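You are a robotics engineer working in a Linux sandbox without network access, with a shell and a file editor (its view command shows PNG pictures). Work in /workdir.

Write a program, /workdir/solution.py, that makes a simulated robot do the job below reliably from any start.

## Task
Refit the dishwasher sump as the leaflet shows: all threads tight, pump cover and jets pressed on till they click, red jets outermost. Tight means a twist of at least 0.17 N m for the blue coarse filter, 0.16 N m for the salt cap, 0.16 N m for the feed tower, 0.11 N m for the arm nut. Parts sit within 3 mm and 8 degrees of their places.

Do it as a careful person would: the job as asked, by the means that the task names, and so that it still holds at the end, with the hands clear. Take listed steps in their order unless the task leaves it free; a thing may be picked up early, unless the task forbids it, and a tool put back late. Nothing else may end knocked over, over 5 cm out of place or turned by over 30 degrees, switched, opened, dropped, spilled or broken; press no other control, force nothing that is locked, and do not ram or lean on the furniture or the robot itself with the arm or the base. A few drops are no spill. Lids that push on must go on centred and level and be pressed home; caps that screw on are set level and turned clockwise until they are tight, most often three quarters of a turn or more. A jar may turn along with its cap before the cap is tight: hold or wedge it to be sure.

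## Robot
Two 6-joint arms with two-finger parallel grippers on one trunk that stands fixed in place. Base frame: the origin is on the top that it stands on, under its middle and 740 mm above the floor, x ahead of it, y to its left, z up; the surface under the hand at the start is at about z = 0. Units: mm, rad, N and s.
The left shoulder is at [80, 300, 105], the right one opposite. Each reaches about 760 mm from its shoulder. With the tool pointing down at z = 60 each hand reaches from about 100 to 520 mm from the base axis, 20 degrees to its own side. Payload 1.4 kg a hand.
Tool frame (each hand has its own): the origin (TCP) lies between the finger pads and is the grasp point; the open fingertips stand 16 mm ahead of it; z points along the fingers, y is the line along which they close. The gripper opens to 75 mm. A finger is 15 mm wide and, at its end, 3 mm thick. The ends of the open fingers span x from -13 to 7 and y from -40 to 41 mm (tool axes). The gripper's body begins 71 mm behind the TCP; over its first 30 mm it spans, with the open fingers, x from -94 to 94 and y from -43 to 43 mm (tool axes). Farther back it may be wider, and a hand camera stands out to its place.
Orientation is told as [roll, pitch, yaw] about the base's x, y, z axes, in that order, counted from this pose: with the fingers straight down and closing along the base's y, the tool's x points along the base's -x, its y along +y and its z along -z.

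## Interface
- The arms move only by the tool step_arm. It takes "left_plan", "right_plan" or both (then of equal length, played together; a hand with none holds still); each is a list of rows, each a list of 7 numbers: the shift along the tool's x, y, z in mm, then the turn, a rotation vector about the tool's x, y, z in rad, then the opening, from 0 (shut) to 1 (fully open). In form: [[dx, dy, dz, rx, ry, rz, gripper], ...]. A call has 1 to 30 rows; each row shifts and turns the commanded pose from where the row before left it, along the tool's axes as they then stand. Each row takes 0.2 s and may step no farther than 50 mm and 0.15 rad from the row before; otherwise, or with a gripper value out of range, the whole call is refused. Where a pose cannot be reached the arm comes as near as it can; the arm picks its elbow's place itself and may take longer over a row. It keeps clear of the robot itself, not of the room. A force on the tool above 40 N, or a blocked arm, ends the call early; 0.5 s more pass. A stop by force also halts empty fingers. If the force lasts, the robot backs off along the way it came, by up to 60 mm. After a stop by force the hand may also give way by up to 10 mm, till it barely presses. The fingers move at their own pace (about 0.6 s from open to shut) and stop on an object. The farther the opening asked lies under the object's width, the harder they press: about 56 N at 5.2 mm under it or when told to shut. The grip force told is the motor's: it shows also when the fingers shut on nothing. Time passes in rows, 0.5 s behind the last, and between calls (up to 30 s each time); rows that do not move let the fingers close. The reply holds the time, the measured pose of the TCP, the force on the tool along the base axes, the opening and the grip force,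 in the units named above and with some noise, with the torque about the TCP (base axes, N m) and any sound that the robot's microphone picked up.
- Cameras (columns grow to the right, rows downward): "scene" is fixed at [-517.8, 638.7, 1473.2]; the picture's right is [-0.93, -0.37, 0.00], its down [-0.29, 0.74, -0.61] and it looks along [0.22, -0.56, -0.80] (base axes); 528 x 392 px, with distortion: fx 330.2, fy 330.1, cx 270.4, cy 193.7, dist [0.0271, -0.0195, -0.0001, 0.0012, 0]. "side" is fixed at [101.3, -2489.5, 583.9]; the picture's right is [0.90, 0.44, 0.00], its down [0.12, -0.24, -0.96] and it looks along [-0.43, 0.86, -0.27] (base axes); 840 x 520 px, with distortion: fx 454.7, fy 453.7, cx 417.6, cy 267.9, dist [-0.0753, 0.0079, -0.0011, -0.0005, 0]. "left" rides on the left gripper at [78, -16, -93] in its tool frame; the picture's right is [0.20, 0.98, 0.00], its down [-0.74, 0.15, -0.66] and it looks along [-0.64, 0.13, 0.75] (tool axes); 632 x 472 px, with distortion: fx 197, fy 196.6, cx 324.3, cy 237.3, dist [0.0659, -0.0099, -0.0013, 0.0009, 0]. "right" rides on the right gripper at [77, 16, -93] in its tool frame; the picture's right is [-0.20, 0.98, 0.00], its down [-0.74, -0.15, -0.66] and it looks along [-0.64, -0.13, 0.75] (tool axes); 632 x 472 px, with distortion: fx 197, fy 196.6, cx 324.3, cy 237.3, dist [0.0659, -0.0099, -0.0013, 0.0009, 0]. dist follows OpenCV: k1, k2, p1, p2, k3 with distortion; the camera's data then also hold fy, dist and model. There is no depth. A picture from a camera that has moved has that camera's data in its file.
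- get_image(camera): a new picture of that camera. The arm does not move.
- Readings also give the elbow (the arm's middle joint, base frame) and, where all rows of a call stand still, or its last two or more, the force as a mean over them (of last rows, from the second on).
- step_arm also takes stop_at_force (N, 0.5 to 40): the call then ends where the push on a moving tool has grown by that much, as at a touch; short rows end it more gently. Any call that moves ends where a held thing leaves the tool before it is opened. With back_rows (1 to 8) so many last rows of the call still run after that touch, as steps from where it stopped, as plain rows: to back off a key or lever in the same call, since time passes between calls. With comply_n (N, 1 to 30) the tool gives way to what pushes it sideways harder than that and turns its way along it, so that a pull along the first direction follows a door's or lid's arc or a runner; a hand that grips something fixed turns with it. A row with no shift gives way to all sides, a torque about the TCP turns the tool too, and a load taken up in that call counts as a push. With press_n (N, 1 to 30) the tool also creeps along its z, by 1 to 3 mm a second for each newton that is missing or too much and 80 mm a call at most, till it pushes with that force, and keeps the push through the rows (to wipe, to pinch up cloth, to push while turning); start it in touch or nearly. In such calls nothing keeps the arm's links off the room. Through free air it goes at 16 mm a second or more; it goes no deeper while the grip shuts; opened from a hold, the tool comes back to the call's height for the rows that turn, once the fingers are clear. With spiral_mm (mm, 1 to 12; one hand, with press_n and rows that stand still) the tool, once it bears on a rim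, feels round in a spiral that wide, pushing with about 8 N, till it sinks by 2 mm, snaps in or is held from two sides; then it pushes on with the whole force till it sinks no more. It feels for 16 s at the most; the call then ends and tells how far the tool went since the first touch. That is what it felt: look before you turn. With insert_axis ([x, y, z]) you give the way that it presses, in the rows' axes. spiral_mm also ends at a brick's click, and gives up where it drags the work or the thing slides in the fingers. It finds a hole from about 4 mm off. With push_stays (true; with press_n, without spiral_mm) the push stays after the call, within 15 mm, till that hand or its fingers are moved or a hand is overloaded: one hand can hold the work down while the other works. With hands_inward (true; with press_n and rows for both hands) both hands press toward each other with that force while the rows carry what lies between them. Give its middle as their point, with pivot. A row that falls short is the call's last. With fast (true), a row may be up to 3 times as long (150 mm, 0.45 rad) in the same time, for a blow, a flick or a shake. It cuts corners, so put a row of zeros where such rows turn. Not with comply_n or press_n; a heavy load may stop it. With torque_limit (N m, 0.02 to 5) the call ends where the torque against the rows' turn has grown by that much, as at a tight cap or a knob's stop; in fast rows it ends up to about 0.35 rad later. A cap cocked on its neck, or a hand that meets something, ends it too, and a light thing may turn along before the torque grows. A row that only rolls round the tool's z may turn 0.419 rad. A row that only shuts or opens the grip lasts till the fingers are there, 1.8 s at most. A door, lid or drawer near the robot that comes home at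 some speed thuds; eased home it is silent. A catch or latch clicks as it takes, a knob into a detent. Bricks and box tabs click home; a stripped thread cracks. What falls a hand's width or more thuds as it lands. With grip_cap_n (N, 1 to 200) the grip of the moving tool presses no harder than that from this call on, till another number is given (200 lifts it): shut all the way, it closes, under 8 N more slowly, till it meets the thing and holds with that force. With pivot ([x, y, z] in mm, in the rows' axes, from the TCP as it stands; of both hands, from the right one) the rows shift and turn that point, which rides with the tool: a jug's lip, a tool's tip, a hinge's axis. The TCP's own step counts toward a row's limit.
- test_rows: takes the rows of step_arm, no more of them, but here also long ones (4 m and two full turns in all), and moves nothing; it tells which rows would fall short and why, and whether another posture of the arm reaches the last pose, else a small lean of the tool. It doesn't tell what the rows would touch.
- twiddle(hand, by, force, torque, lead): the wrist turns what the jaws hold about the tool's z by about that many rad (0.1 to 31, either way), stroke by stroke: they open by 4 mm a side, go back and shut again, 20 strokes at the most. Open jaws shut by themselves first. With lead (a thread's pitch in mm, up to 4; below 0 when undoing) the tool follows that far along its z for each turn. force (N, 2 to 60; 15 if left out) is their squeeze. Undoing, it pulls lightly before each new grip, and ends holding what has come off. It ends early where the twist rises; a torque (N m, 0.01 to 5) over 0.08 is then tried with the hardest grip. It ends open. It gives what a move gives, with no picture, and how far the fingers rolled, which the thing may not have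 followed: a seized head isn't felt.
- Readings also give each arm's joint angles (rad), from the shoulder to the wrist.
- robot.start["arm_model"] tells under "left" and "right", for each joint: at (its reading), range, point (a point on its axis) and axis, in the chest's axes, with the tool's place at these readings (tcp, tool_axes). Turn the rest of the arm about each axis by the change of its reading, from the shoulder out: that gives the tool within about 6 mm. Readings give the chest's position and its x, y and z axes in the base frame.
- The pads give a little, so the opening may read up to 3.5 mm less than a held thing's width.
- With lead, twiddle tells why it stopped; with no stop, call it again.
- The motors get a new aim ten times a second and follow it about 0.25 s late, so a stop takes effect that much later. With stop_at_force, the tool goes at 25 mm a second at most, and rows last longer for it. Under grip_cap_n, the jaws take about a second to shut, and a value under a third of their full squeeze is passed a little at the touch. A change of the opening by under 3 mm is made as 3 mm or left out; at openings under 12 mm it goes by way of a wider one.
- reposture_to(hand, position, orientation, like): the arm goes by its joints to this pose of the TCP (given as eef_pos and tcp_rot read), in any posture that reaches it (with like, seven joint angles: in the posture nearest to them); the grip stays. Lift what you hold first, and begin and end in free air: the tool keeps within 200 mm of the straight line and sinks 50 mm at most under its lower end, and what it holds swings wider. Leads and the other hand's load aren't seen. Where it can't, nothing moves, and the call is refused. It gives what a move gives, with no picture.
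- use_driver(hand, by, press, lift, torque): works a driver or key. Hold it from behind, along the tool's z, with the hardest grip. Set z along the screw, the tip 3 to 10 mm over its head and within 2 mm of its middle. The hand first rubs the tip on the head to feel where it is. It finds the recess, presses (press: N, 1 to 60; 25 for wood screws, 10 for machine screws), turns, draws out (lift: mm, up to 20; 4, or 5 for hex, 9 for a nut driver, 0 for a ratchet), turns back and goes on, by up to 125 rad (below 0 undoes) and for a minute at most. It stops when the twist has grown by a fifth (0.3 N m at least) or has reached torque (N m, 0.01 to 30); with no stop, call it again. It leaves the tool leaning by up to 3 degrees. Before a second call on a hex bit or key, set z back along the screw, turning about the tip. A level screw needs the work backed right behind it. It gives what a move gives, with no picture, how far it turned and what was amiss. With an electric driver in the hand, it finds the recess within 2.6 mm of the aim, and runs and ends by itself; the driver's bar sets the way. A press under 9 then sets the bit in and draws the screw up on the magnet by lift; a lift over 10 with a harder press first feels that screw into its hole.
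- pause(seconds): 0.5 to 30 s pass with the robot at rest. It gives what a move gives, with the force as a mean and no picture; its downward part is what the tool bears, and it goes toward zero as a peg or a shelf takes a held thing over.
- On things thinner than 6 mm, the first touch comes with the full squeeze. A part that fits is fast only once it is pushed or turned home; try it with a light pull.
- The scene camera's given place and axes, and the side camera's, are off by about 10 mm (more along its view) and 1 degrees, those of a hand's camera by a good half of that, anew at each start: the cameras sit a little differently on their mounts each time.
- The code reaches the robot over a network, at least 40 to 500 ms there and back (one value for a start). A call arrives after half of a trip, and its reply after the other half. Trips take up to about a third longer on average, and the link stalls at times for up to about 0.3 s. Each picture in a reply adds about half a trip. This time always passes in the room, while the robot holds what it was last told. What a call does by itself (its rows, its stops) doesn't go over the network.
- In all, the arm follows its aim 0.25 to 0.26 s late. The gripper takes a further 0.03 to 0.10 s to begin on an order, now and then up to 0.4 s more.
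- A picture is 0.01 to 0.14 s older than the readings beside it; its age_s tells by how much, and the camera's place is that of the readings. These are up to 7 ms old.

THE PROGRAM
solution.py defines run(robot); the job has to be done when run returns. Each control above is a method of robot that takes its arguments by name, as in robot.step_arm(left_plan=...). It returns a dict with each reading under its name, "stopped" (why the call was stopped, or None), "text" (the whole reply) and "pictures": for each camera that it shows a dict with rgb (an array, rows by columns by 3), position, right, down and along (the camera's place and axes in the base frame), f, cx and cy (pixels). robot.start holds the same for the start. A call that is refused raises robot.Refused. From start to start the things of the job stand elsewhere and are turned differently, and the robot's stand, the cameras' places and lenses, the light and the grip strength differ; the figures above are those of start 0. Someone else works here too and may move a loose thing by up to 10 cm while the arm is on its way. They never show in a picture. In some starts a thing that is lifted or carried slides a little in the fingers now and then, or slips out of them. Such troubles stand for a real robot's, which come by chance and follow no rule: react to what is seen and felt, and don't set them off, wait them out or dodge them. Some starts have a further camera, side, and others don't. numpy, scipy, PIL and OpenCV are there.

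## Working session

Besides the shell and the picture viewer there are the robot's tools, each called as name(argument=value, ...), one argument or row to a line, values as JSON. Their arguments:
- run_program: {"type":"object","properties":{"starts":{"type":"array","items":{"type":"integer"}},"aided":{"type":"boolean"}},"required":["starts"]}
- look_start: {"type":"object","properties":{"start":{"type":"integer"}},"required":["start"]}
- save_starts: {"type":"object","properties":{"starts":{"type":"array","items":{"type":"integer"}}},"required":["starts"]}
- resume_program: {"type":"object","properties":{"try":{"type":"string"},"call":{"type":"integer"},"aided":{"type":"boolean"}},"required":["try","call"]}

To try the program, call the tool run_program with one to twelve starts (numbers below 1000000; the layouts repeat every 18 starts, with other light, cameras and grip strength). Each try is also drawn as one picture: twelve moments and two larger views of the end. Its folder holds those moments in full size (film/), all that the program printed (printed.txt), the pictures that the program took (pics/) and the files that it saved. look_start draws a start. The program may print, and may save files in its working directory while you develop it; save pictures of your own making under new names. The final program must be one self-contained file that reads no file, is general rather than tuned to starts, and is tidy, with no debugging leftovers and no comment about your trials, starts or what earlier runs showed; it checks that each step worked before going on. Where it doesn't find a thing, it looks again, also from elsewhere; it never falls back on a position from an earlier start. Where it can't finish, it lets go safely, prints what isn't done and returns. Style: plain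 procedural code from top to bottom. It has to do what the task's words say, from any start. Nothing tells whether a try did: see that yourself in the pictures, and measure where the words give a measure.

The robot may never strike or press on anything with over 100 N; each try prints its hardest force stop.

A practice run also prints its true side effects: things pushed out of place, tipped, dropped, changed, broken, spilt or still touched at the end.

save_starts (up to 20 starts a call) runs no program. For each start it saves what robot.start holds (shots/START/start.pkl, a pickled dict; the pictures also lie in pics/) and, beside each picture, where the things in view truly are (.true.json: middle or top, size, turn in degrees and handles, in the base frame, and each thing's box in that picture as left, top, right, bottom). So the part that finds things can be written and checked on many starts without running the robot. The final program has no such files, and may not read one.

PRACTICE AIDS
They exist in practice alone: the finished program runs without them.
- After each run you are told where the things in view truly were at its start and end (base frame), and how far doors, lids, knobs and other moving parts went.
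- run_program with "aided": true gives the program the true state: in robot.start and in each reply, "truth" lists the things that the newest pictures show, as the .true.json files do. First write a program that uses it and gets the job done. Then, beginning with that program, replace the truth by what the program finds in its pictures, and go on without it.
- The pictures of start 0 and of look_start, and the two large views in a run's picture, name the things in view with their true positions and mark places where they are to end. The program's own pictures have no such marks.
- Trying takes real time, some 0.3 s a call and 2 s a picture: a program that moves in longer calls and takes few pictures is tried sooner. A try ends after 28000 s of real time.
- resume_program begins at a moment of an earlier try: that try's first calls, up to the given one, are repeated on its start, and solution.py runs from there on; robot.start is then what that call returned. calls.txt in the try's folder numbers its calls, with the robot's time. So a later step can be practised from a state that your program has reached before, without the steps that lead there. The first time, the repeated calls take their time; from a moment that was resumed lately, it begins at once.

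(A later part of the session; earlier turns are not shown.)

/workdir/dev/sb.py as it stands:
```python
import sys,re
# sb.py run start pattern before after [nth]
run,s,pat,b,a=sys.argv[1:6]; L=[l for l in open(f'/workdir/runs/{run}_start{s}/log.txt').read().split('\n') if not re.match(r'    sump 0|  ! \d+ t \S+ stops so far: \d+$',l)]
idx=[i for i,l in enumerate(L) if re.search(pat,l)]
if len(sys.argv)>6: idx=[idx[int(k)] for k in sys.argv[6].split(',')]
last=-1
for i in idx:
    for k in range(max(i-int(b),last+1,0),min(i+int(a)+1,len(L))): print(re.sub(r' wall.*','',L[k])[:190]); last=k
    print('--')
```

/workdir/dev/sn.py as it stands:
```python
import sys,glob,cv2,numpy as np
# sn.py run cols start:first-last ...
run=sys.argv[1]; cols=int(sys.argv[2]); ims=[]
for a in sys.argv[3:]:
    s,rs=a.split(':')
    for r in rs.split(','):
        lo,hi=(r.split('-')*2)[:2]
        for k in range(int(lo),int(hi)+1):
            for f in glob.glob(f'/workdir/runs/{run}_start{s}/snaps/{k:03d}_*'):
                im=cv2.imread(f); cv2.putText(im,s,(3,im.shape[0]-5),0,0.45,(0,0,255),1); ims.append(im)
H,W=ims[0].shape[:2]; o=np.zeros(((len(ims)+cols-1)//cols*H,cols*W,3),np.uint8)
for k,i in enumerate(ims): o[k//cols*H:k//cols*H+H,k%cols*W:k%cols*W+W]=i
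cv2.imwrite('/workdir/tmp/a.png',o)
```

```bash
cd /workdir; python dev/sn.py 019 6 33:143,144,146,147,149-151,153-156,158-162,167,168 27:153-156 33:180-183;  python dev/sb.py 019 33 "SETBACK" 0 60 6 | grep -v "#" | cut -c1-180 | tail -52
```

```text
SETBACK red jet it cannot be put down as it is held
  load [0.4 0.1 -0.6 -0.1 0.2 -0.2] 0.67 43 y 0.31
    lower 23.27 [0.7 0.9 26.4] F [-0.1 -0.1 1.4]
  support [-0.7 0.5 -1.2 -0.0 -0.0 0.3] 0.60 175 2
  inspect [519.9 -122.8 33.9] right ((0.68 [522.0 -124.2 8.0] 90.19) (0.68 [522.0 -124.2 8.0] 90.21) (0.68 [522.0 -124.2 8.0] 90.19) (0.68 [522.0 -124.2 8.0] 90.18))
  plan right 9.51 lean 130.00 15.80 joints (0.41 0.58 1.62 0.38 0.23 0.33) True
  again [1.1 0.7 -0.0] 0.59 53 0.60
  again [0.6 -1.0 0.4] 0.56 58 0.30
  grip right miss [-0.2 0.1 0.4] width 14.60 15.80 F [0.8 0.4 -0.4]
  load [-0.1 0.2 -1.8 0.1 -0.2 0.1] 0.63 45 y 0.15
  put down [247.5 9.9 18.9] 90.00 1.12
  load [0.6 0.3 -1.0 -0.0 -0.4 0.0] 0.68 48 y 0.44
    lower -2.78 [-0.2 -0.3 -0.2] F [0.1 -1.5 4.5]
  inspect [247.7 18.5 18.9] right ((0.63 [246.8 19.9 18.6] 90.30) (0.63 [246.8 19.9 18.6] 90.33) (0.63 [246.8 19.9 18.6] 90.29) (0.63 [246.8 19.9 18.6] 90.36))
  plan left 3.87 lean -45.00 15.80 joints (-0.76 -0.06 2.41 0.18 0.54 0.60) False
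  again [1.0 0.6 1.6] 0.71 64 0.76
  again [-1.3 0.6 0.1] 0.70 70 0.41
  grip left miss [0.8 -0.4 -0.5] width 14.40 15.80 F [0.4 0.3 0.9]
  load [-0.5 -0.4 -0.2 -0.0 0.0 -0.1] 0.75 50 y -0.44
  load [0.3 -0.2 -0.4 0.1 0.3 0.1] 0.77 50 y -0.63
  support [-0.0 1.3 -0.1 -0.0 0.1 0.5] 0.63 143 2
  hover [0.4 -0.4 11.8] 3.44 rim 8.60 bearing 2.50
    lower 4.84 [0.4 -0.3 5.6] F [-0.3 0.3 0.7]
    lower -2.16 [2.2 -0.3 2.3] F [-1.1 0.5 2.0]
    wiggle 1.20 [-0.3 1.3 -4.8] F [1.9 -0.4 3.3]
  load [0.2 0.0 -0.1 -0.1 0.2 -0.1] 0.76 46 y -0.61
  slip [0.0 0.8 3.9] sight [-15.7 -18.8 -97.0] doubt 0.82 depth 0.22 score 0.65 tilt 3.68
    press 9 [0.3 1.6 -7.9] F [-2.2 -1.1 7.8] 0
    press 14 [-0.0 2.7 -9.4] F [-0.4 -0.9 11.9] 0
  ! 875 t 1585.1 heard: snap
    press 19 [-0.1 2.4 -11.9] F [1.9 0.3 16.4] 1
  support [0.1 -0.1 -0.1 0.2 0.1 -1.0] 0.61 131 2
  on seat snug [-0.2 0.2 0.9] 0.81 free [-0.2 0.1 1.5] 0.87 0.81 57 miss 0.26
KEEP 879
PART spray arm call 879 t 1589.00
PART end call 882 t 1595.70

--
```

View /workdir/tmp/a.png

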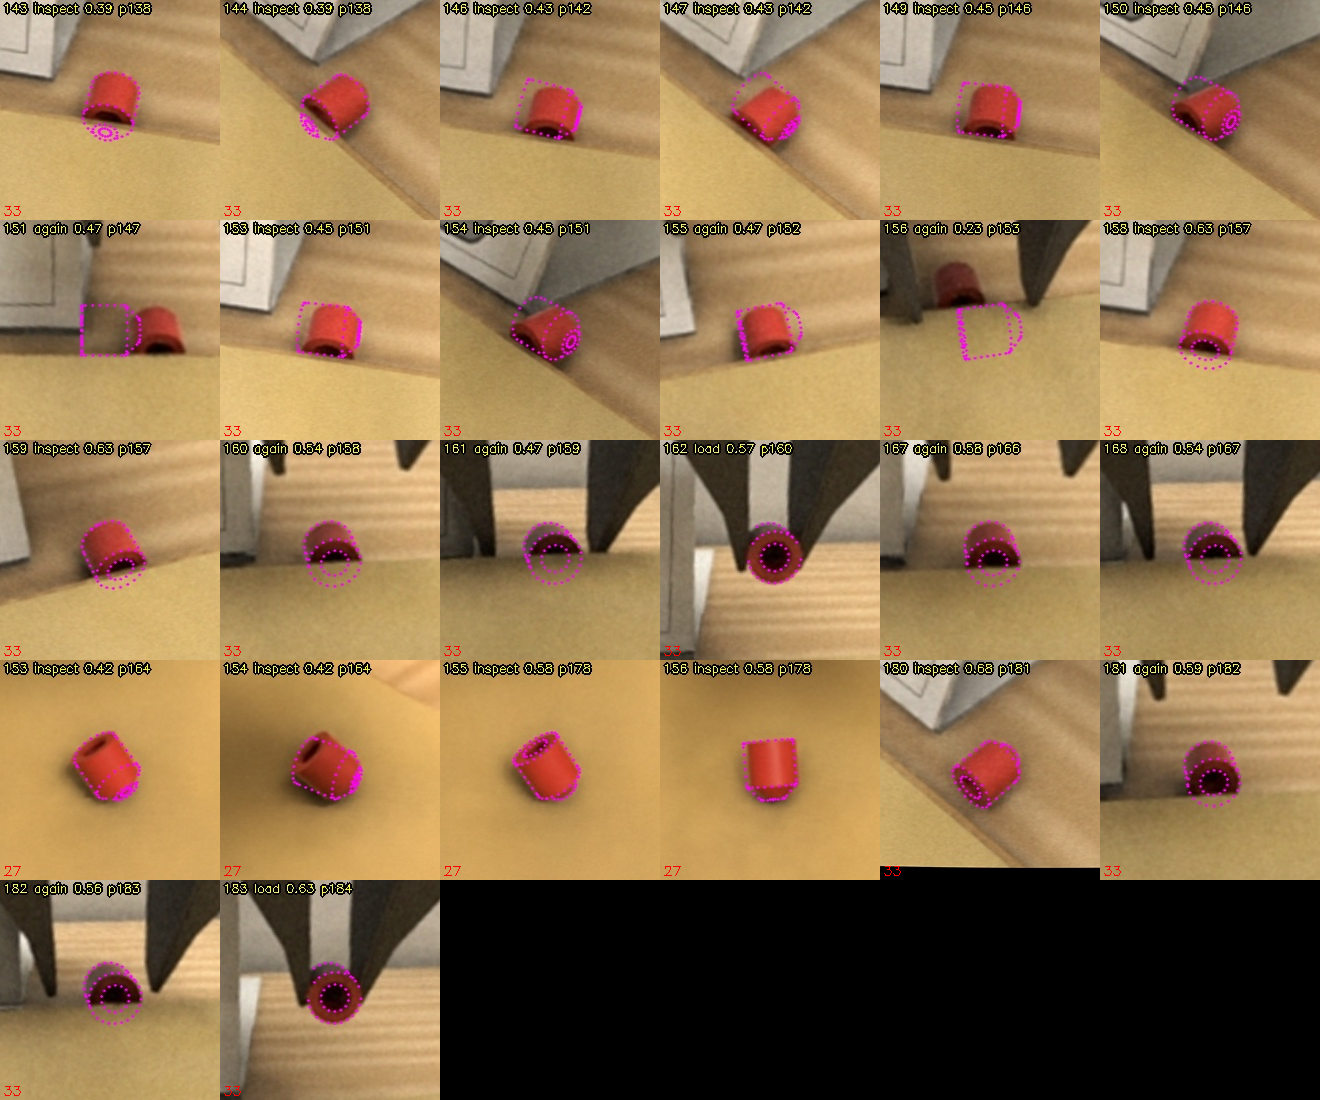

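```bash
cd /workdir; wc -l src/*.py; cat solution.py; ls dev tmp | head -150
```

```text
  144 src/a_geometry.py
   97 src/b_shapes.py
  225 src/c_vision.py
  169 src/d_robot.py
   81 src/e_room.py
  147 src/f_motion.py
  279 src/g_finding.py
  248 src/h_planning.py
  553 src/i_handling.py
   72 src/j_job.py
 2015 total
import os; os.environ['OPENBLAS_NUM_THREADS']='1'; os.environ['OMP_NUM_THREADS']='1'
import sys; sys.path.insert(0,'/workdir/dev')
from harness import run
dev:
__pycache__
ba.py
build.py
c1.py
c2.py
c3.py
c4.py
c5.py
c6.py
calib.py
cam.py
cams0.pkl
cams1.pkl
cams2.pkl
cams3.pkl
dbg.py
dry.py
ed.py
eng.py
exp1.py
f1.py
f2.py
f3.py
fing0.pkl
fing1.pkl
fing2.pkl
g1.py
g10.py
g11.py
g2.py
g3.py
g4.py
g5.py
g5.sh
g6.py
g7.py
g8.py
g9.py
harness.py
k1.py
k2.py
k3.py
k4.py
kin.py
l1.py
layouts.pkl
ld.py
lib0.py
mount0.pkl
n1.py
n2.py
n3.py
n4.py
n5.py
o1.py
o2.py
o3.py
p0.py
p1.py
p2.py
p3.py
p4.py
pr2.py
pr3.py
pr4.py
pr5.py
probe1.py
q1.py
sb.py
shapes.py
sheet.py
sn.py
st.py
t1.py
t10.py
t2.py
t3.py
t4.py
t5.py
t6.py
t7.py
t8.py
t9.py
v1.py
v2.py

tmp:
A.pkl
D.pkl
a.png
b.png
built.py
jobs.pkl
o.txt
o1.txt
o2.txt
o2a.txt
ov_13_nut243.pkl
ov_16_ring495.pkl
ov_5_tower722.pkl
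ov_7_nut315.pkl
resume.txt
s1.pkl
s11.pkl
s12.pkl
s13.pkl
s14.pkl
s16.pkl
s17.pkl
s2.pkl
s4.pkl
s5.pkl
s6.pkl
s7.pkl
sa_data.pkl
src_ctx3
src_ctx4
src_ctx5
src_ctx6
src_ctx7a
```

```bash
cd /workdir; cat src/a_geometry.py src/b_shapes.py
```

```text
import re
import types

import cv2
import numpy as np
from scipy.spatial.transform import Rotation

# ---------------------------------------------------------------- frames

EX, EY, UP = np.eye(3)
Record = types.SimpleNamespace


def unit(v):
    v = np.asarray(v, float)
    return v / np.maximum(np.linalg.norm(v, axis=-1, keepdims=True), 1e-9)


def norm(v):
    return np.linalg.norm(v, axis=-1)


def turn(w):
    return cv2.Rodrigues(np.asarray(w, float))[0]


def turns(axis, angles):
    """Rotations about a coordinate axis (0, 1 or 2), one for each angle."""
    c, s = np.cos(angles), np.sin(angles)
    i, j = (axis + 1) % 3, (axis + 2) % 3
    R = np.zeros(np.shape(angles) + (3, 3))
    R[..., axis, axis], R[..., i, i], R[..., j, j], R[..., j, i], R[..., i, j] = 1, c, c, s, -s
    return R


def turn_vector(R):
    return Rotation.from_matrix(R).as_rotvec()


def frame(R=np.eye(3), p=(0, 0, 0)):
    R, p = np.asarray(R, float), np.asarray(p, float)
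    T = np.zeros(np.broadcast_shapes(R.shape[:-2], p.shape[:-1]) + (4, 4))
    T[..., :3, :3], T[..., :3, 3], T[..., 3, 3] = R, p, 1
    return T


def inverse(T):
    R = np.swapaxes(T[..., :3, :3], -1, -2)
    return frame(R, -(R @ T[..., :3, 3:])[..., 0])


def apply(T, points):
    points = np.asarray(points, float)
    if T.ndim == 2:
        return points @ T[:3, :3].T + T[:3, 3]
    return points @ np.swapaxes(T[..., :3, :3], -1, -2) + T[..., None, :3, 3]


def shifted(T, d):
    return frame(T[..., :3, :3], T[..., :3, 3] + d)


def nudged(T, d):
    return frame(turn(d[3:]) @ T[:3, :3], T[:3, 3] + d[:3])


def difference(A, B):
    return np.r_[A[:3, 3] - B[:3, 3], turn_vector(A[:3, :3] @ B[:3, :3].T)]


def swung(T, centre, w):
    """The frame turned by the rotation vector w about a point."""
    R = turn(w)
    return frame(R @ T[:3, :3], centre + R @ (T[:3, 3] - centre))


def aligning(a, b):
    """The least rotation vector that takes direction a to direction b."""
    c = np.cross(a, b)
    return unit(c if norm(c) > 1e-9 else np.cross(a, (0.6, 0.8, 0))) * np.arctan2(norm(c), np.dot(a, b))


def angle_between(a, b):
    return float(np.arctan2(norm(np.cross(a, b)), np.dot(a, b)))


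# ---------------------------------------------------------------- arm kinematics

SHOULDER, UPPER_ARM, FOREARM, FOREARM_BEND, WRIST = (20., 104.9), 264., 252.24, 0.2402, 74.05
HAND = np.array([44., 0., 166.2])
JOINT_LOW = np.array([-2.5, -1.5, 0.45, -1.536, -1.535, -2.059])
JOINT_HIGH = np.array([2.5, 2.059, 3.0, 1.536, 1.535, 2.059])


def forward(base, q):
    """Tool frame, joint points and joint axes for joint angles (the last axis of q)."""
    yaw = turns(2, q[..., 0])
    out, side = yaw[..., 0], yaw[..., 1]

    def link(length, angle):
        return length * (np.sin(angle)[..., None] * out + np.cos(angle)[..., None] * UP)

    pitch = q[..., 1] + q[..., 2] + q[..., 3]
    shoulder = base + SHOULDER[0] * out + SHOULDER[1] * UP
    elbow = shoulder + link(UPPER_ARM, q[..., 1])
    wrist = elbow + link(FOREARM, q[..., 1] + q[..., 2] - FOREARM_BEND)
    centre = wrist + link(WRIST, pitch)
    carrier = yaw @ turns(1, pitch)
    R = carrier @ turns(0, q[..., 4]) @ turns(2, q[..., 5])
    points = np.stack([base + 0 * out, shoulder, elbow, wrist, centre, centre], -2)
    axes = np.stack([UP + 0 * out, side, side, side, carrier[..., 0], R[..., 2]], -2)
    return frame(R, centre + R @ HAND), points, axes


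def joints_for(base, T):
    """Joint angles for tool frames; beyond the arm's length the elbow angle leaves its range."""
    centre = T[..., :3, 3] - T[..., :3, :3] @ HAND - base
    yaw = np.arctan2(centre[..., 1], centre[..., 0])
    M = turns(2, -yaw) @ T[..., :3, :3]
    pitch = np.arctan2(M[..., 0, 2], M[..., 2, 2]) % (2 * np.pi)
    r = np.hypot(centre[..., 0], centre[..., 1]) - SHOULDER[0] - WRIST * np.sin(pitch)
    z = centre[..., 2] - SHOULDER[1] - WRIST * np.cos(pitch)
    bend = np.arccos(np.clip((r * r + z * z - UPPER_ARM ** 2 - FOREARM ** 2) / (2 * UPPER_ARM * FOREARM), -1, 1))
    lift = np.arctan2(r, z) - np.arctan2(FOREARM * np.sin(bend), UPPER_ARM + FOREARM * np.cos(bend))
    return np.stack([yaw, lift, bend + FOREARM_BEND, pitch - lift - bend - FOREARM_BEND,
                     -np.arcsin(M[..., 1, 2].clip(-1, 1)), np.arctan2(M[..., 1, 0], M[..., 1, 1])], -1)


def joint_room(q):
    """How far, in rad, the joint nearest to a limit is from it."""
    return np.minimum(q - JOINT_LOW, JOINT_HIGH - q).min(-1)


def tool_frame(p, heading, pitch):
    """A tool that points down, leaning its tip outward along the heading by the pitch."""
    return frame(turns(2, heading) @ turns(1, np.pi - np.asarray(pitch)), p)


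def note(job, *a):  # DEV
    if hasattr(job.robot, "note"): job.robot.note(*a)  # DEV


def snap(job, *a):  # DEV
    if hasattr(job.robot, "snap"): job.robot.snap(job, *a)  # DEV
from a_geometry import *
from scipy.spatial import ConvexHull

# ---------------------------------------------------------------- shapes (mm)


def lathe(profile, x=0., y=0., smooth=()):
    """A turned solid from (radius, height) corners; the smooth ones show no edge."""
    return Record(kind="lathe", profile=np.array(profile, float), at=np.array([x, y, 0.]), smooth=smooth)


def hull(points, edges=()):
    """A convex solid, with the straight edges of it that pictures show."""
    points = np.array(points, float)
    return Record(kind="hull", points=points, at=points.mean(0), edges=np.array(edges, float).reshape(-1, 2, 3),
                  planes=np.unique(ConvexHull(points).equations.round(6), axis=0))


def prism(outline, bottom, top, rims):
    rings = [[(x, y, z) for x, y in outline] for z in (bottom, top)]
    return hull(rings[0] + rings[1], [(rings[k][i - 1], rings[k][i]) for k in rims for i in range(len(outline))])


def rounded(a, b, r):
    return [(sx * (a - r) + r * np.cos(t), sy * (b - r) + r * np.sin(t))
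            for k, (sx, sy) in enumerate([(1, 1), (-1, 1), (-1, -1), (1, -1)])
            for t in np.radians(90 * k + np.arange(0, 91, 15))]


def box(low, high):
    return hull([(x, y, z) for x in (low[0], high[0]) for y in (low[1], high[1]) for z in (low[2], high[2])])


BOARD_TOP, PLATE_TOP = 11., 34.8
FILTER_SEAT, SALT_SEAT, PUMP_SEAT, TOWER_SEAT = (-18.1, 82.1), (36.1, -100.4), (-52.2, -52.4), (22.1, 0.)


def collar(seat, outer, inner, top):
    return lathe([(outer, PLATE_TOP), (outer, top), (inner, top), (inner, PLATE_TOP)], *seat)


def stud(radius, bottom, top, x=0., y=0.):
    return lathe([(radius, bottom), (radius, top), (0, top)], x, y)


SUMP = [prism(rounded(93.9, 142.2, 30.5), 11.9, 31, [0]), prism(rounded(90.2, 138.4, 26.9), BOARD_TOP, 34.4, [1]),
        collar(FILTER_SEAT, 27, 23, 50.5), collar(SALT_SEAT, 22.1, 18.2, 47.6), collar(PUMP_SEAT, 22, 19, 46.1),
        stud(13.1, PLATE_TOP, 47.4, *TOWER_SEAT), stud(2.9, PLATE_TOP, 52.5, *PUMP_SEAT)]

NIPPLES, WING_TOP = (-125.4, -68.1, 68.1, 125.4), 15.5
WING = np.array([(12, -18.1), (140.2, -12), (148.1, -5.6), (148.1, 5.6), (140.2, 12), (12, 18.1)])
SHAPES = {
    "sieve": [lathe([(27.1, 0), (52.2, 0), (52.2, 2), (29.7, 2), (29.7, 15.6), (27.1, 15.6), (27.1, 0)], smooth=[6])],
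    "strainer": [lathe([(0, 0), (18.1, 0), (18.1, 24.7), (15, 24.7), (15, 3.6), (0, 3.6)])],
    "impeller": [lathe([(0, 0), (17, 0), (17, 3.1), (7, 3.1), (7, 26.3), (0, 26.3)])],
    "fine filter": [lathe([(20.5, 0), (23, 0), (23, 7.6), (23, 33.8), (23, 42), (20.5, 42), (20.5, 33.8), (20.5, 7.6), (20.5, 0)],
                          smooth=[8])],
    "pump cover": [lathe([(0, 30), (22.3, 30), (22.3, 0), (25.4, 0), (25.4, 30.5), (23.2, 33.1), (0, 33.1)])],
    "salt cap": [lathe([(0, 27), (22.5, 27), (22.5, 0), (26.2, 0), (26.2, 29), (24.1, 31.1), (9, 31.1), (0, 31.1)])],
    "coarse filter": [lathe([(0, 0), (19, 0), (19, 41.1), (25.2, 41.1), (25.2, 51.1), (0, 51.1)])],
    "tower": [lathe([(0, 12), (13.1, 12), (13.1, 0), (18.3, 0), (18.3, 14.8), (15.1, 23.4), (15.1, 58), (17.1, 58),
                     (17.1, 61.9), (8.1, 61.9), (8.1, 103.1), (0, 103.1)], smooth=[1])],
    "ring": [lathe([(9.3, 0), (16.1, 0), (16.1, 8.8), (9.3, 8.8), (9.3, 0)], smooth=[4])],
    "spray arm": [lathe([(8.2, 0), (23, 0), (23, 18.4), (8.2, 18.4), (8.2, 0)], smooth=[4]),
                  prism(WING, 3.6, WING_TOP, [0, 1]), prism(-WING, 3.6, WING_TOP, [0, 1])]
                 + [stud(3.9, WING_TOP, 24.6, x) for x in NIPPLES],
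    "nut": [lathe([(0, 15), (8.3, 15), (8.3, 0), (15.4, 0), (15.4, 17.2), (12, 20.2), (0, 20.2)])],
    "jet": [lathe([(0, 10), (4.2, 10), (4.2, 0), (7.93, 0), (7.93, 13.9), (3.8, 18.2), (1.9, 18.2), (1.9, 12), (0, 12)],
                  smooth=[1, 7])],
}

# The right hand's fingers in its tool frame, y counted outward from each pad; the left hand is its mirror image.
FINGER_LINES = np.array([
    [(7.8, 2.5, 12.4), (7.9, 7.2, -14.7), (8.3, 24.2, -56.2), (8.6, 23.9, -64.3), (7.2, .3, 12.3), (7, .8, -10),
     (7, 3.1, -50), (7.6, 3.2, -63.6), (-4.8, .1, 11), (-16.2, -.1, -4.3), (-46.6, 2, -37.2)],
    [(8.1, 1.2, 12.1), (8.6, 5.7, -15), (8.3, 21.2, -50.8), (6.6, 23.2, -62.4), (5.6, .1, 14.6), (6.3, 1, -10),
     (6.7, 3.2, -50), (8.2, 3.2, -62.7), (-4.5, -.2, 14.1), (-17.9, 0, -.8), (-48.6, 2.1, -35.3)]])
FINGER_EDGES = [(0, 1), (1, 2), (2, 3), (0, 4), (5, 6), (8, 9), (9, 10)]


def finger_wires(width, mirror):
    edges = []
    for lines, side, extra in zip(FINGER_LINES, (1, -1), ((3, 7), (4, 8))):
        corners = (lines + (0, width / 2, 0)) * (1, side * mirror, 1)
        edges += [corners[[i, j]] for i, j in FINGER_EDGES + [extra]]
    return [Record(kind="wires", edges=np.array(edges), at=np.zeros(3))]


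def gripper_solids(width):
    """What of the gripper can hide things from its camera."""
    sections = [(15.5, -6, 0, 3), (-14.7, -29, 0.3, 8), (-54, -70, 2, 25.5), (-70, -80, 2, 25.5)]
    solids = [box((-94, -50, -110), (10, 50, -60))]
    for side in (1, -1):
        rings = [[(x, side * (y + width / 2), z) for x in (back, 9) for y in (inner, outer)]
                 for z, back, inner, outer in sections]
        solids += [hull(rings[0] + rings[1]), hull(rings[1] + rings[2] + rings[3])]
    return solids
```

```bash
cd /workdir; cat src/c_vision.py
```

```text
from b_shapes import *

# ---------------------------------------------------------------- pictures

GAMMA = 2.2


def make_view(picture, T, blockers=()):
    rgb = np.ascontiguousarray(picture["rgb"])
    return Record(rgb=rgb, T=T, blockers=list(blockers), slopes=None, colours=None,
                  f=np.array([picture["f"], picture.get("fy", picture["f"])]), c=np.array([picture["cx"], picture["cy"]]),
                  dist=np.array(picture.get("dist", np.zeros(5)), float),
                  tone=cv2.GaussianBlur(np.log(rgb.astype(np.float32) + 40), (0, 0), 0.6),
                  light=cv2.GaussianBlur((rgb.astype(np.float32) / 255) ** GAMMA, (0, 0), 0.6))


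def project(view, P):
    X = (np.asarray(P, float) - view.T[:3, 3]) @ view.T[:3, :3]
    depth = np.maximum(X[..., 2], 1e-3)
    x, y = X[..., 0] / depth, X[..., 1] / depth
    r2 = np.minimum(x * x + y * y, 5)
    k1, k2, p1, p2, k3 = view.dist
    s = 1 + r2 * (k1 + r2 * (k2 + r2 * k3))
    uv = np.stack([x * s + 2 * p1 * x * y + p2 * (r2 + 2 * x * x), y * s + p1 * (r2 + 2 * y * y) + 2 * p2 * x * y], -1)
    return np.where(X[..., 2:] > 5, uv * view.f + view.c, -999.).clip(-999, 1999)


def rays(view, uv):
    K = np.array([[view.f[0], 0, view.c[0]], [0, view.f[1], view.c[1]], [0, 0, 1]])
    xy = cv2.undistortPointsIter(np.asarray(uv, float).reshape(-1, 1, 2), K, view.dist, None, None, (3, 30, 1e-7))
    return unit(np.c_[xy[:, 0], np.ones(len(xy))] @ view.T[:3, :3].T)


def in_picture(view, uv, margin=4):
    height, width = view.rgb.shape[:2]
    return (uv > margin).all(-1) & (uv[..., 0] < width - 1 - margin) & (uv[..., 1] < height - 1 - margin)


def solid_edges(solid, eye, spacing):
    """Points, tangents and outward directions on the creases and outlines of a solid."""
    if solid.kind != "lathe":
        if not len(solid.edges):
            return [np.zeros((0, 3))] * 3
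        a, b = solid.edges[:, 0], solid.edges[:, 1]
        ends = np.cumsum(norm(b - a))
        along = np.arange(spacing / 2, ends[-1], spacing * (2 if solid.kind == "hull" else 1))
        i = np.searchsorted(ends, along)
        tangent = unit(b - a)[i]
        P = b[i] - tangent * (ends[i] - along)[:, None]
        return P, tangent, np.cross(tangent, UP) + np.sign(P[:, 2:] - solid.at[2]) * UP
    found, profile, e = [], solid.profile, eye - solid.at
    normals = unit(np.diff(profile, axis=0))[:, ::-1] * (1, -1)
    for i, (r, z) in enumerate(profile):
        if r > 0 and i not in solid.smooth:
            m = unit(normals[max(i - 1, 0)] + normals[min(i, len(normals) - 1)])
            a = np.linspace(0, 2 * np.pi, int(min(max(6.3 * r / spacing, 14), 90)), endpoint=False)
            u = np.stack([np.cos(a), np.sin(a), 0 * a], 1)
            found.append((solid.at + r * u + z * UP, u[:, [1, 0, 2]] * (-1, 1, 0), m[0] * u + m[1] * UP))
    for (r0, z0), (r1, z1), (nr, nz) in zip(profile, profile[1:], normals):
        c = (r0 - nz / nr * (e[2] - z0)) / max(np.hypot(e[0], e[1]), 1e-6) if nr > 0.3 and abs(z1 - z0) > 1.5 else 1
        if abs(c) < 1:
            for a in np.arctan2(e[1], e[0]) + np.arccos(c) * np.array([1, -1]):
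                u = np.array([np.cos(a), np.sin(a), 0])
                A, D = r0 * u + z0 * UP, (r1 - r0) * u + (z1 - z0) * UP
                k = int(np.sqrt(max(D @ D - (D @ unit(e - A)) ** 2, 0)) / spacing + 0.7)
                t = (np.arange(k)[:, None] + 0.5) / max(k, 1)
                found.append((solid.at + A + t * D, 0 * t + unit(D), 0 * t + nr * u + nz * UP))
    return [np.vstack(x) for x in zip(*found)]


def solid_hides(solid, P, eye):
    """Which of the points the solid hides from the eye."""
    D = eye - P
    if solid.kind == "wires":
        return np.zeros(len(P), bool)
    if solid.kind == "hull":
        rate = D @ solid.planes[:, :3].T
        t = -(P @ solid.planes[:, :3].T + solid.planes[:, 3]) / np.where(rate == 0, 1e-12, rate)
        return np.where(rate < 0, t, 0).max(1).clip(0) < np.where(rate >= 0, t, 1).min(1).clip(None, 1)
    P = P - solid.at
    (r0, z0), (r1, z1) = solid.profile[:-1].T, solid.profile[1:].T
    z1 = np.where(z1 == z0, z0 + 0.01, z1)
    slope = (r1 - r0) / (z1 - z0)
    u, v = r0 + slope * (P[:, 2:] - z0), slope * D[:, 2:]
    a = (D[:, :2] ** 2).sum(1)[:, None] - v * v
    b = (P[:, :2] * D[:, :2]).sum(1)[:, None] - u * v
    square = b * b - a * ((P[:, :2] ** 2).sum(1)[:, None] - u * u)
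    t = (-b + np.array([1, -1])[:, None, None] * np.sqrt(np.abs(square))) / (a + 1e-12)
    z = P[:, 2:] + t * D[:, 2:]
    return ((square > 0) & (t > 0) & (t < 1) & ((z - z0) * (z - z1) <= 0)).any((0, 2))


def solid_size(solid):
    """Radius of a ball round the solid's reference point that holds all of it."""
    if solid.kind == "lathe":
        return norm(solid.profile).max()
    return norm(solid.points - solid.at).max() if solid.kind == "hull" else 0.


def unhidden(P, eye, bodies):
    """Which points no body, a (shape, pose) pair, hides from the eye."""
    seen = np.ones(len(P), bool)
    if not len(P):
        return seen
    middle = P.mean(0)
    spread, way = norm(P - middle).max(), eye - middle
    for shape, T in bodies:
        for solid in shape:
            offset = apply(T, solid.at) - middle
            if norm(offset - way * np.clip(offset @ way / (way @ way), 0, 1)) < spread + solid_size(solid) and seen.any():
                seen[seen] = ~solid_hides(solid, (P[seen] - T[:3, 3]) @ T[:3, :3], (eye - T[:3, 3]) @ T[:3, :3])
    return seen


def visible_edges(view, shape, T, others=(), pixels=3.):
    """Edge points and tangents, in the shape's frame, that the view shows."""
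    eye = (view.T[:3, 3] - T[:3, 3]) @ T[:3, :3]
    found = [solid_edges(s, eye, pixels * norm(eye - s.at) / view.f[0]) for s in shape]
    P, tangent, out = [np.vstack(x) for x in zip(*found)]
    seen = in_picture(view, project(view, apply(T, P)))
    lifted = apply(T, P + 0.25 * out + 0.1 * unit(eye - P))
    seen[seen] = unhidden(lifted[seen], view.T[:3, 3], [(shape, T), *view.blockers, *others])
    return P[seen], tangent[seen]


def edge_geometry(view, T, P, tangent):
    """Picture places and normals of edge points, and how the pose moves them along those normals."""
    W = apply(T, P)
    uv = project(view, W + 0.05 * np.vstack([np.zeros(3), np.eye(3)])[:, None])
    flow = (uv[1:] - uv[0]) / 0.05
    d = unit(np.einsum("kn,kni->ni", T[:3, :3] @ tangent.T, flow))
    n = d[:, ::-1] * (-1, 1)
    G = (flow * n).sum(2).T
    return uv[0], n, np.c_[G, np.cross(W - T[:3, 3], G)]


def edge_profiles(view, uv, n, reach):
    """Slopes across edge points. Short profiles are taken in linear light, where blur does not shift an edge."""
    s = np.arange(-reach - 1, reach + 1.01, 0.5)
    grid = (uv[:, None] + s[:, None] * n[:, None]).astype(np.float32)
    values = cv2.remap(view.tone if reach > 2 else view.light, grid[..., 0], grid[..., 1], cv2.INTER_LINEAR,
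                       borderMode=cv2.BORDER_REPLICATE)
    if reach <= 2:
        values = values / (GAMMA * (values.mean(1, keepdims=True) + 0.03))
    return norm(values[:, 2:] - values[:, :-2])


def strength(slope):
    slope = np.maximum(slope - 0.015, 0)
    return slope / (slope + 0.08)


def nearest_edges(slopes, reach):
    """Offset and weight of the best edge along each profile."""
    s = np.arange(-reach, reach + 0.01, 0.5)
    a, b, c = slopes[:, :-2], slopes[:, 1:-1], slopes[:, 2:]
    offset = s + 0.25 * (a - c) / np.minimum(a - 2 * b + c, -1e-6)
    merit = ((b >= a) & (b > c) & (b > 0.025)) * b ** 0.3 * np.exp(-0.5 * (s / (0.6 * reach)) ** 2)
    i = np.arange(len(slopes)), merit.argmax(1)
    return np.where(merit[i] > 0, offset[i], 0), (merit[i] > 0) * strength(b[i])


def best_shift(view, uv, n, reach):
    """The shift in the picture that lays most edge points on like-directed edges, and its score."""
    if view.slopes is None:
        gx, gy = [cv2.Sobel(view.tone, -1, a, 1 - a, scale=0.125) for a in (1, 0)]
        xx, xy, yy = (gx * gx).sum(2), (gx * gy).sum(2), (gy * gy).sum(2)
        along = [cv2.sqrt(np.abs(xx * c * c + 2 * xy * c * s + yy * s * s))
                 for c, s in unit(turns(2, np.arange(8) * np.pi / 8)[:, :2, 0]).tolist()]
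        clear = [np.maximum(along[k] - along[k - 4] - 0.01, 0) for k in range(8)]
        view.slopes = [np.pad((255 * cv2.GaussianBlur(g / (g + 0.06), (0, 0), 1.2)).astype(np.uint8), 64) for g in clear]
    kinds = np.round(np.arctan2(n[:, 1], n[:, 0]) * 8 / np.pi).astype(int) % 8
    total = np.zeros((2 * reach + 1,) * 2, np.int32)
    for (u, v), k in zip(uv.round().astype(int) + 64 - reach, kinds):
        total += view.slopes[k][v:v + 2 * reach + 1, u:u + 2 * reach + 1]
    v, u = np.unravel_index(total.argmax(), total.shape)
    return np.array([u - reach, v - reach], float), total.max() / 255 / len(uv)


def search_edges(slopes, J, prior, off, reach, rng):
    """The small motion that puts most edge points on edges, by an annealed random search."""
    merit = strength(slopes) * (0.25 + 0.75 * slopes / (cv2.dilate(slopes, np.ones((1, 5))) + 1e-6)) ** 2
    cov = np.linalg.inv(J.T @ J / len(J) / (0.4 * reach) ** 2 + prior)
    mean, best, rows = np.zeros(6), np.zeros(6), np.arange(len(J)) * merit.shape[1]
    for _ in range(9):
        d = np.vstack([best, mean + rng.standard_normal((200, 6)) @ np.linalg.cholesky(cov).T])
        table = cv2.GaussianBlur(merit, (0, 1), max(0.8, 0.7 * np.sqrt(6 * np.mean((J @ cov) * J))))
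        table[:, [0, -1]] = merit.mean()
        at = (d @ J.T * 2 + merit.shape[1] / 2).clip(0, merit.shape[1] - 1).astype(int)
        value = table.ravel()[at + rows].sum(1) - 0.5 * (((d + off) @ prior) * (d + off)).sum(1)
        top = d[np.argsort(-value)[:20]]
        cov, mean, best = 0.3 * cov + 0.7 * np.cov(top.T), top.mean(0), top[0]
    return best


def fit(views, shape, T0, spread, others=(), shift=0, reaches=(4,), start=None, seed=0):
    """The pose near T0 that lays a shape's edges on those of the pictures.

    spread holds the prior's deviations or its information matrix. The score is the mean match, 0 to 1.
    """
    prior = np.diag(np.asarray(spread, float) ** -2) if np.ndim(spread) == 1 else spread
    T, rng = T0 if start is None else start, np.random.default_rng(seed)
    for stage, reach in [("shift", shift)] * bool(shift) + [("search", r) for r in reaches] + [("polish", 1.5)] * 2:
        edges = [(v, *visible_edges(v, shape, T, others)) for v in views]
        edges = [(v, *edge_geometry(v, T, P, tangent)) for v, P, tangent in edges if len(P) >= 8]
        if not edges:
            return Record(T=T, score=0., count=0, information=0 * prior)
        J, off = np.vstack([e[3] for e in edges]), difference(T, T0)
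        if stage == "shift":
            goal = np.concatenate([n @ best_shift(v, uv, n, reach)[0] for v, uv, n, _ in edges])
            T = nudged(T, np.linalg.solve(0.05 * J.T @ J + prior, 0.05 * J.T @ goal - prior @ off))
            continue
        slopes = np.vstack([edge_profiles(v, uv, n, reach) for v, uv, n, _ in edges])
        if stage == "search":
            T = nudged(T, search_edges(slopes, J, prior, off, reach, rng))
            continue
        goal, weight = nearest_edges(slopes, reach)
        d = np.zeros(6)
        for _ in range(4):
            w = weight / (1 + ((goal - J @ d) / 0.6) ** 2)
            information = (J.T * w) @ J
            d = np.linalg.solve(information + prior, J.T @ (w * goal) - prior @ off)
        T = nudged(T, d)
    match = np.sqrt(weight) * np.exp(-0.5 * ((goal - J @ d) / 0.7) ** 2)
    return Record(T=T, score=float(match.mean()), count=len(J), information=information)
```

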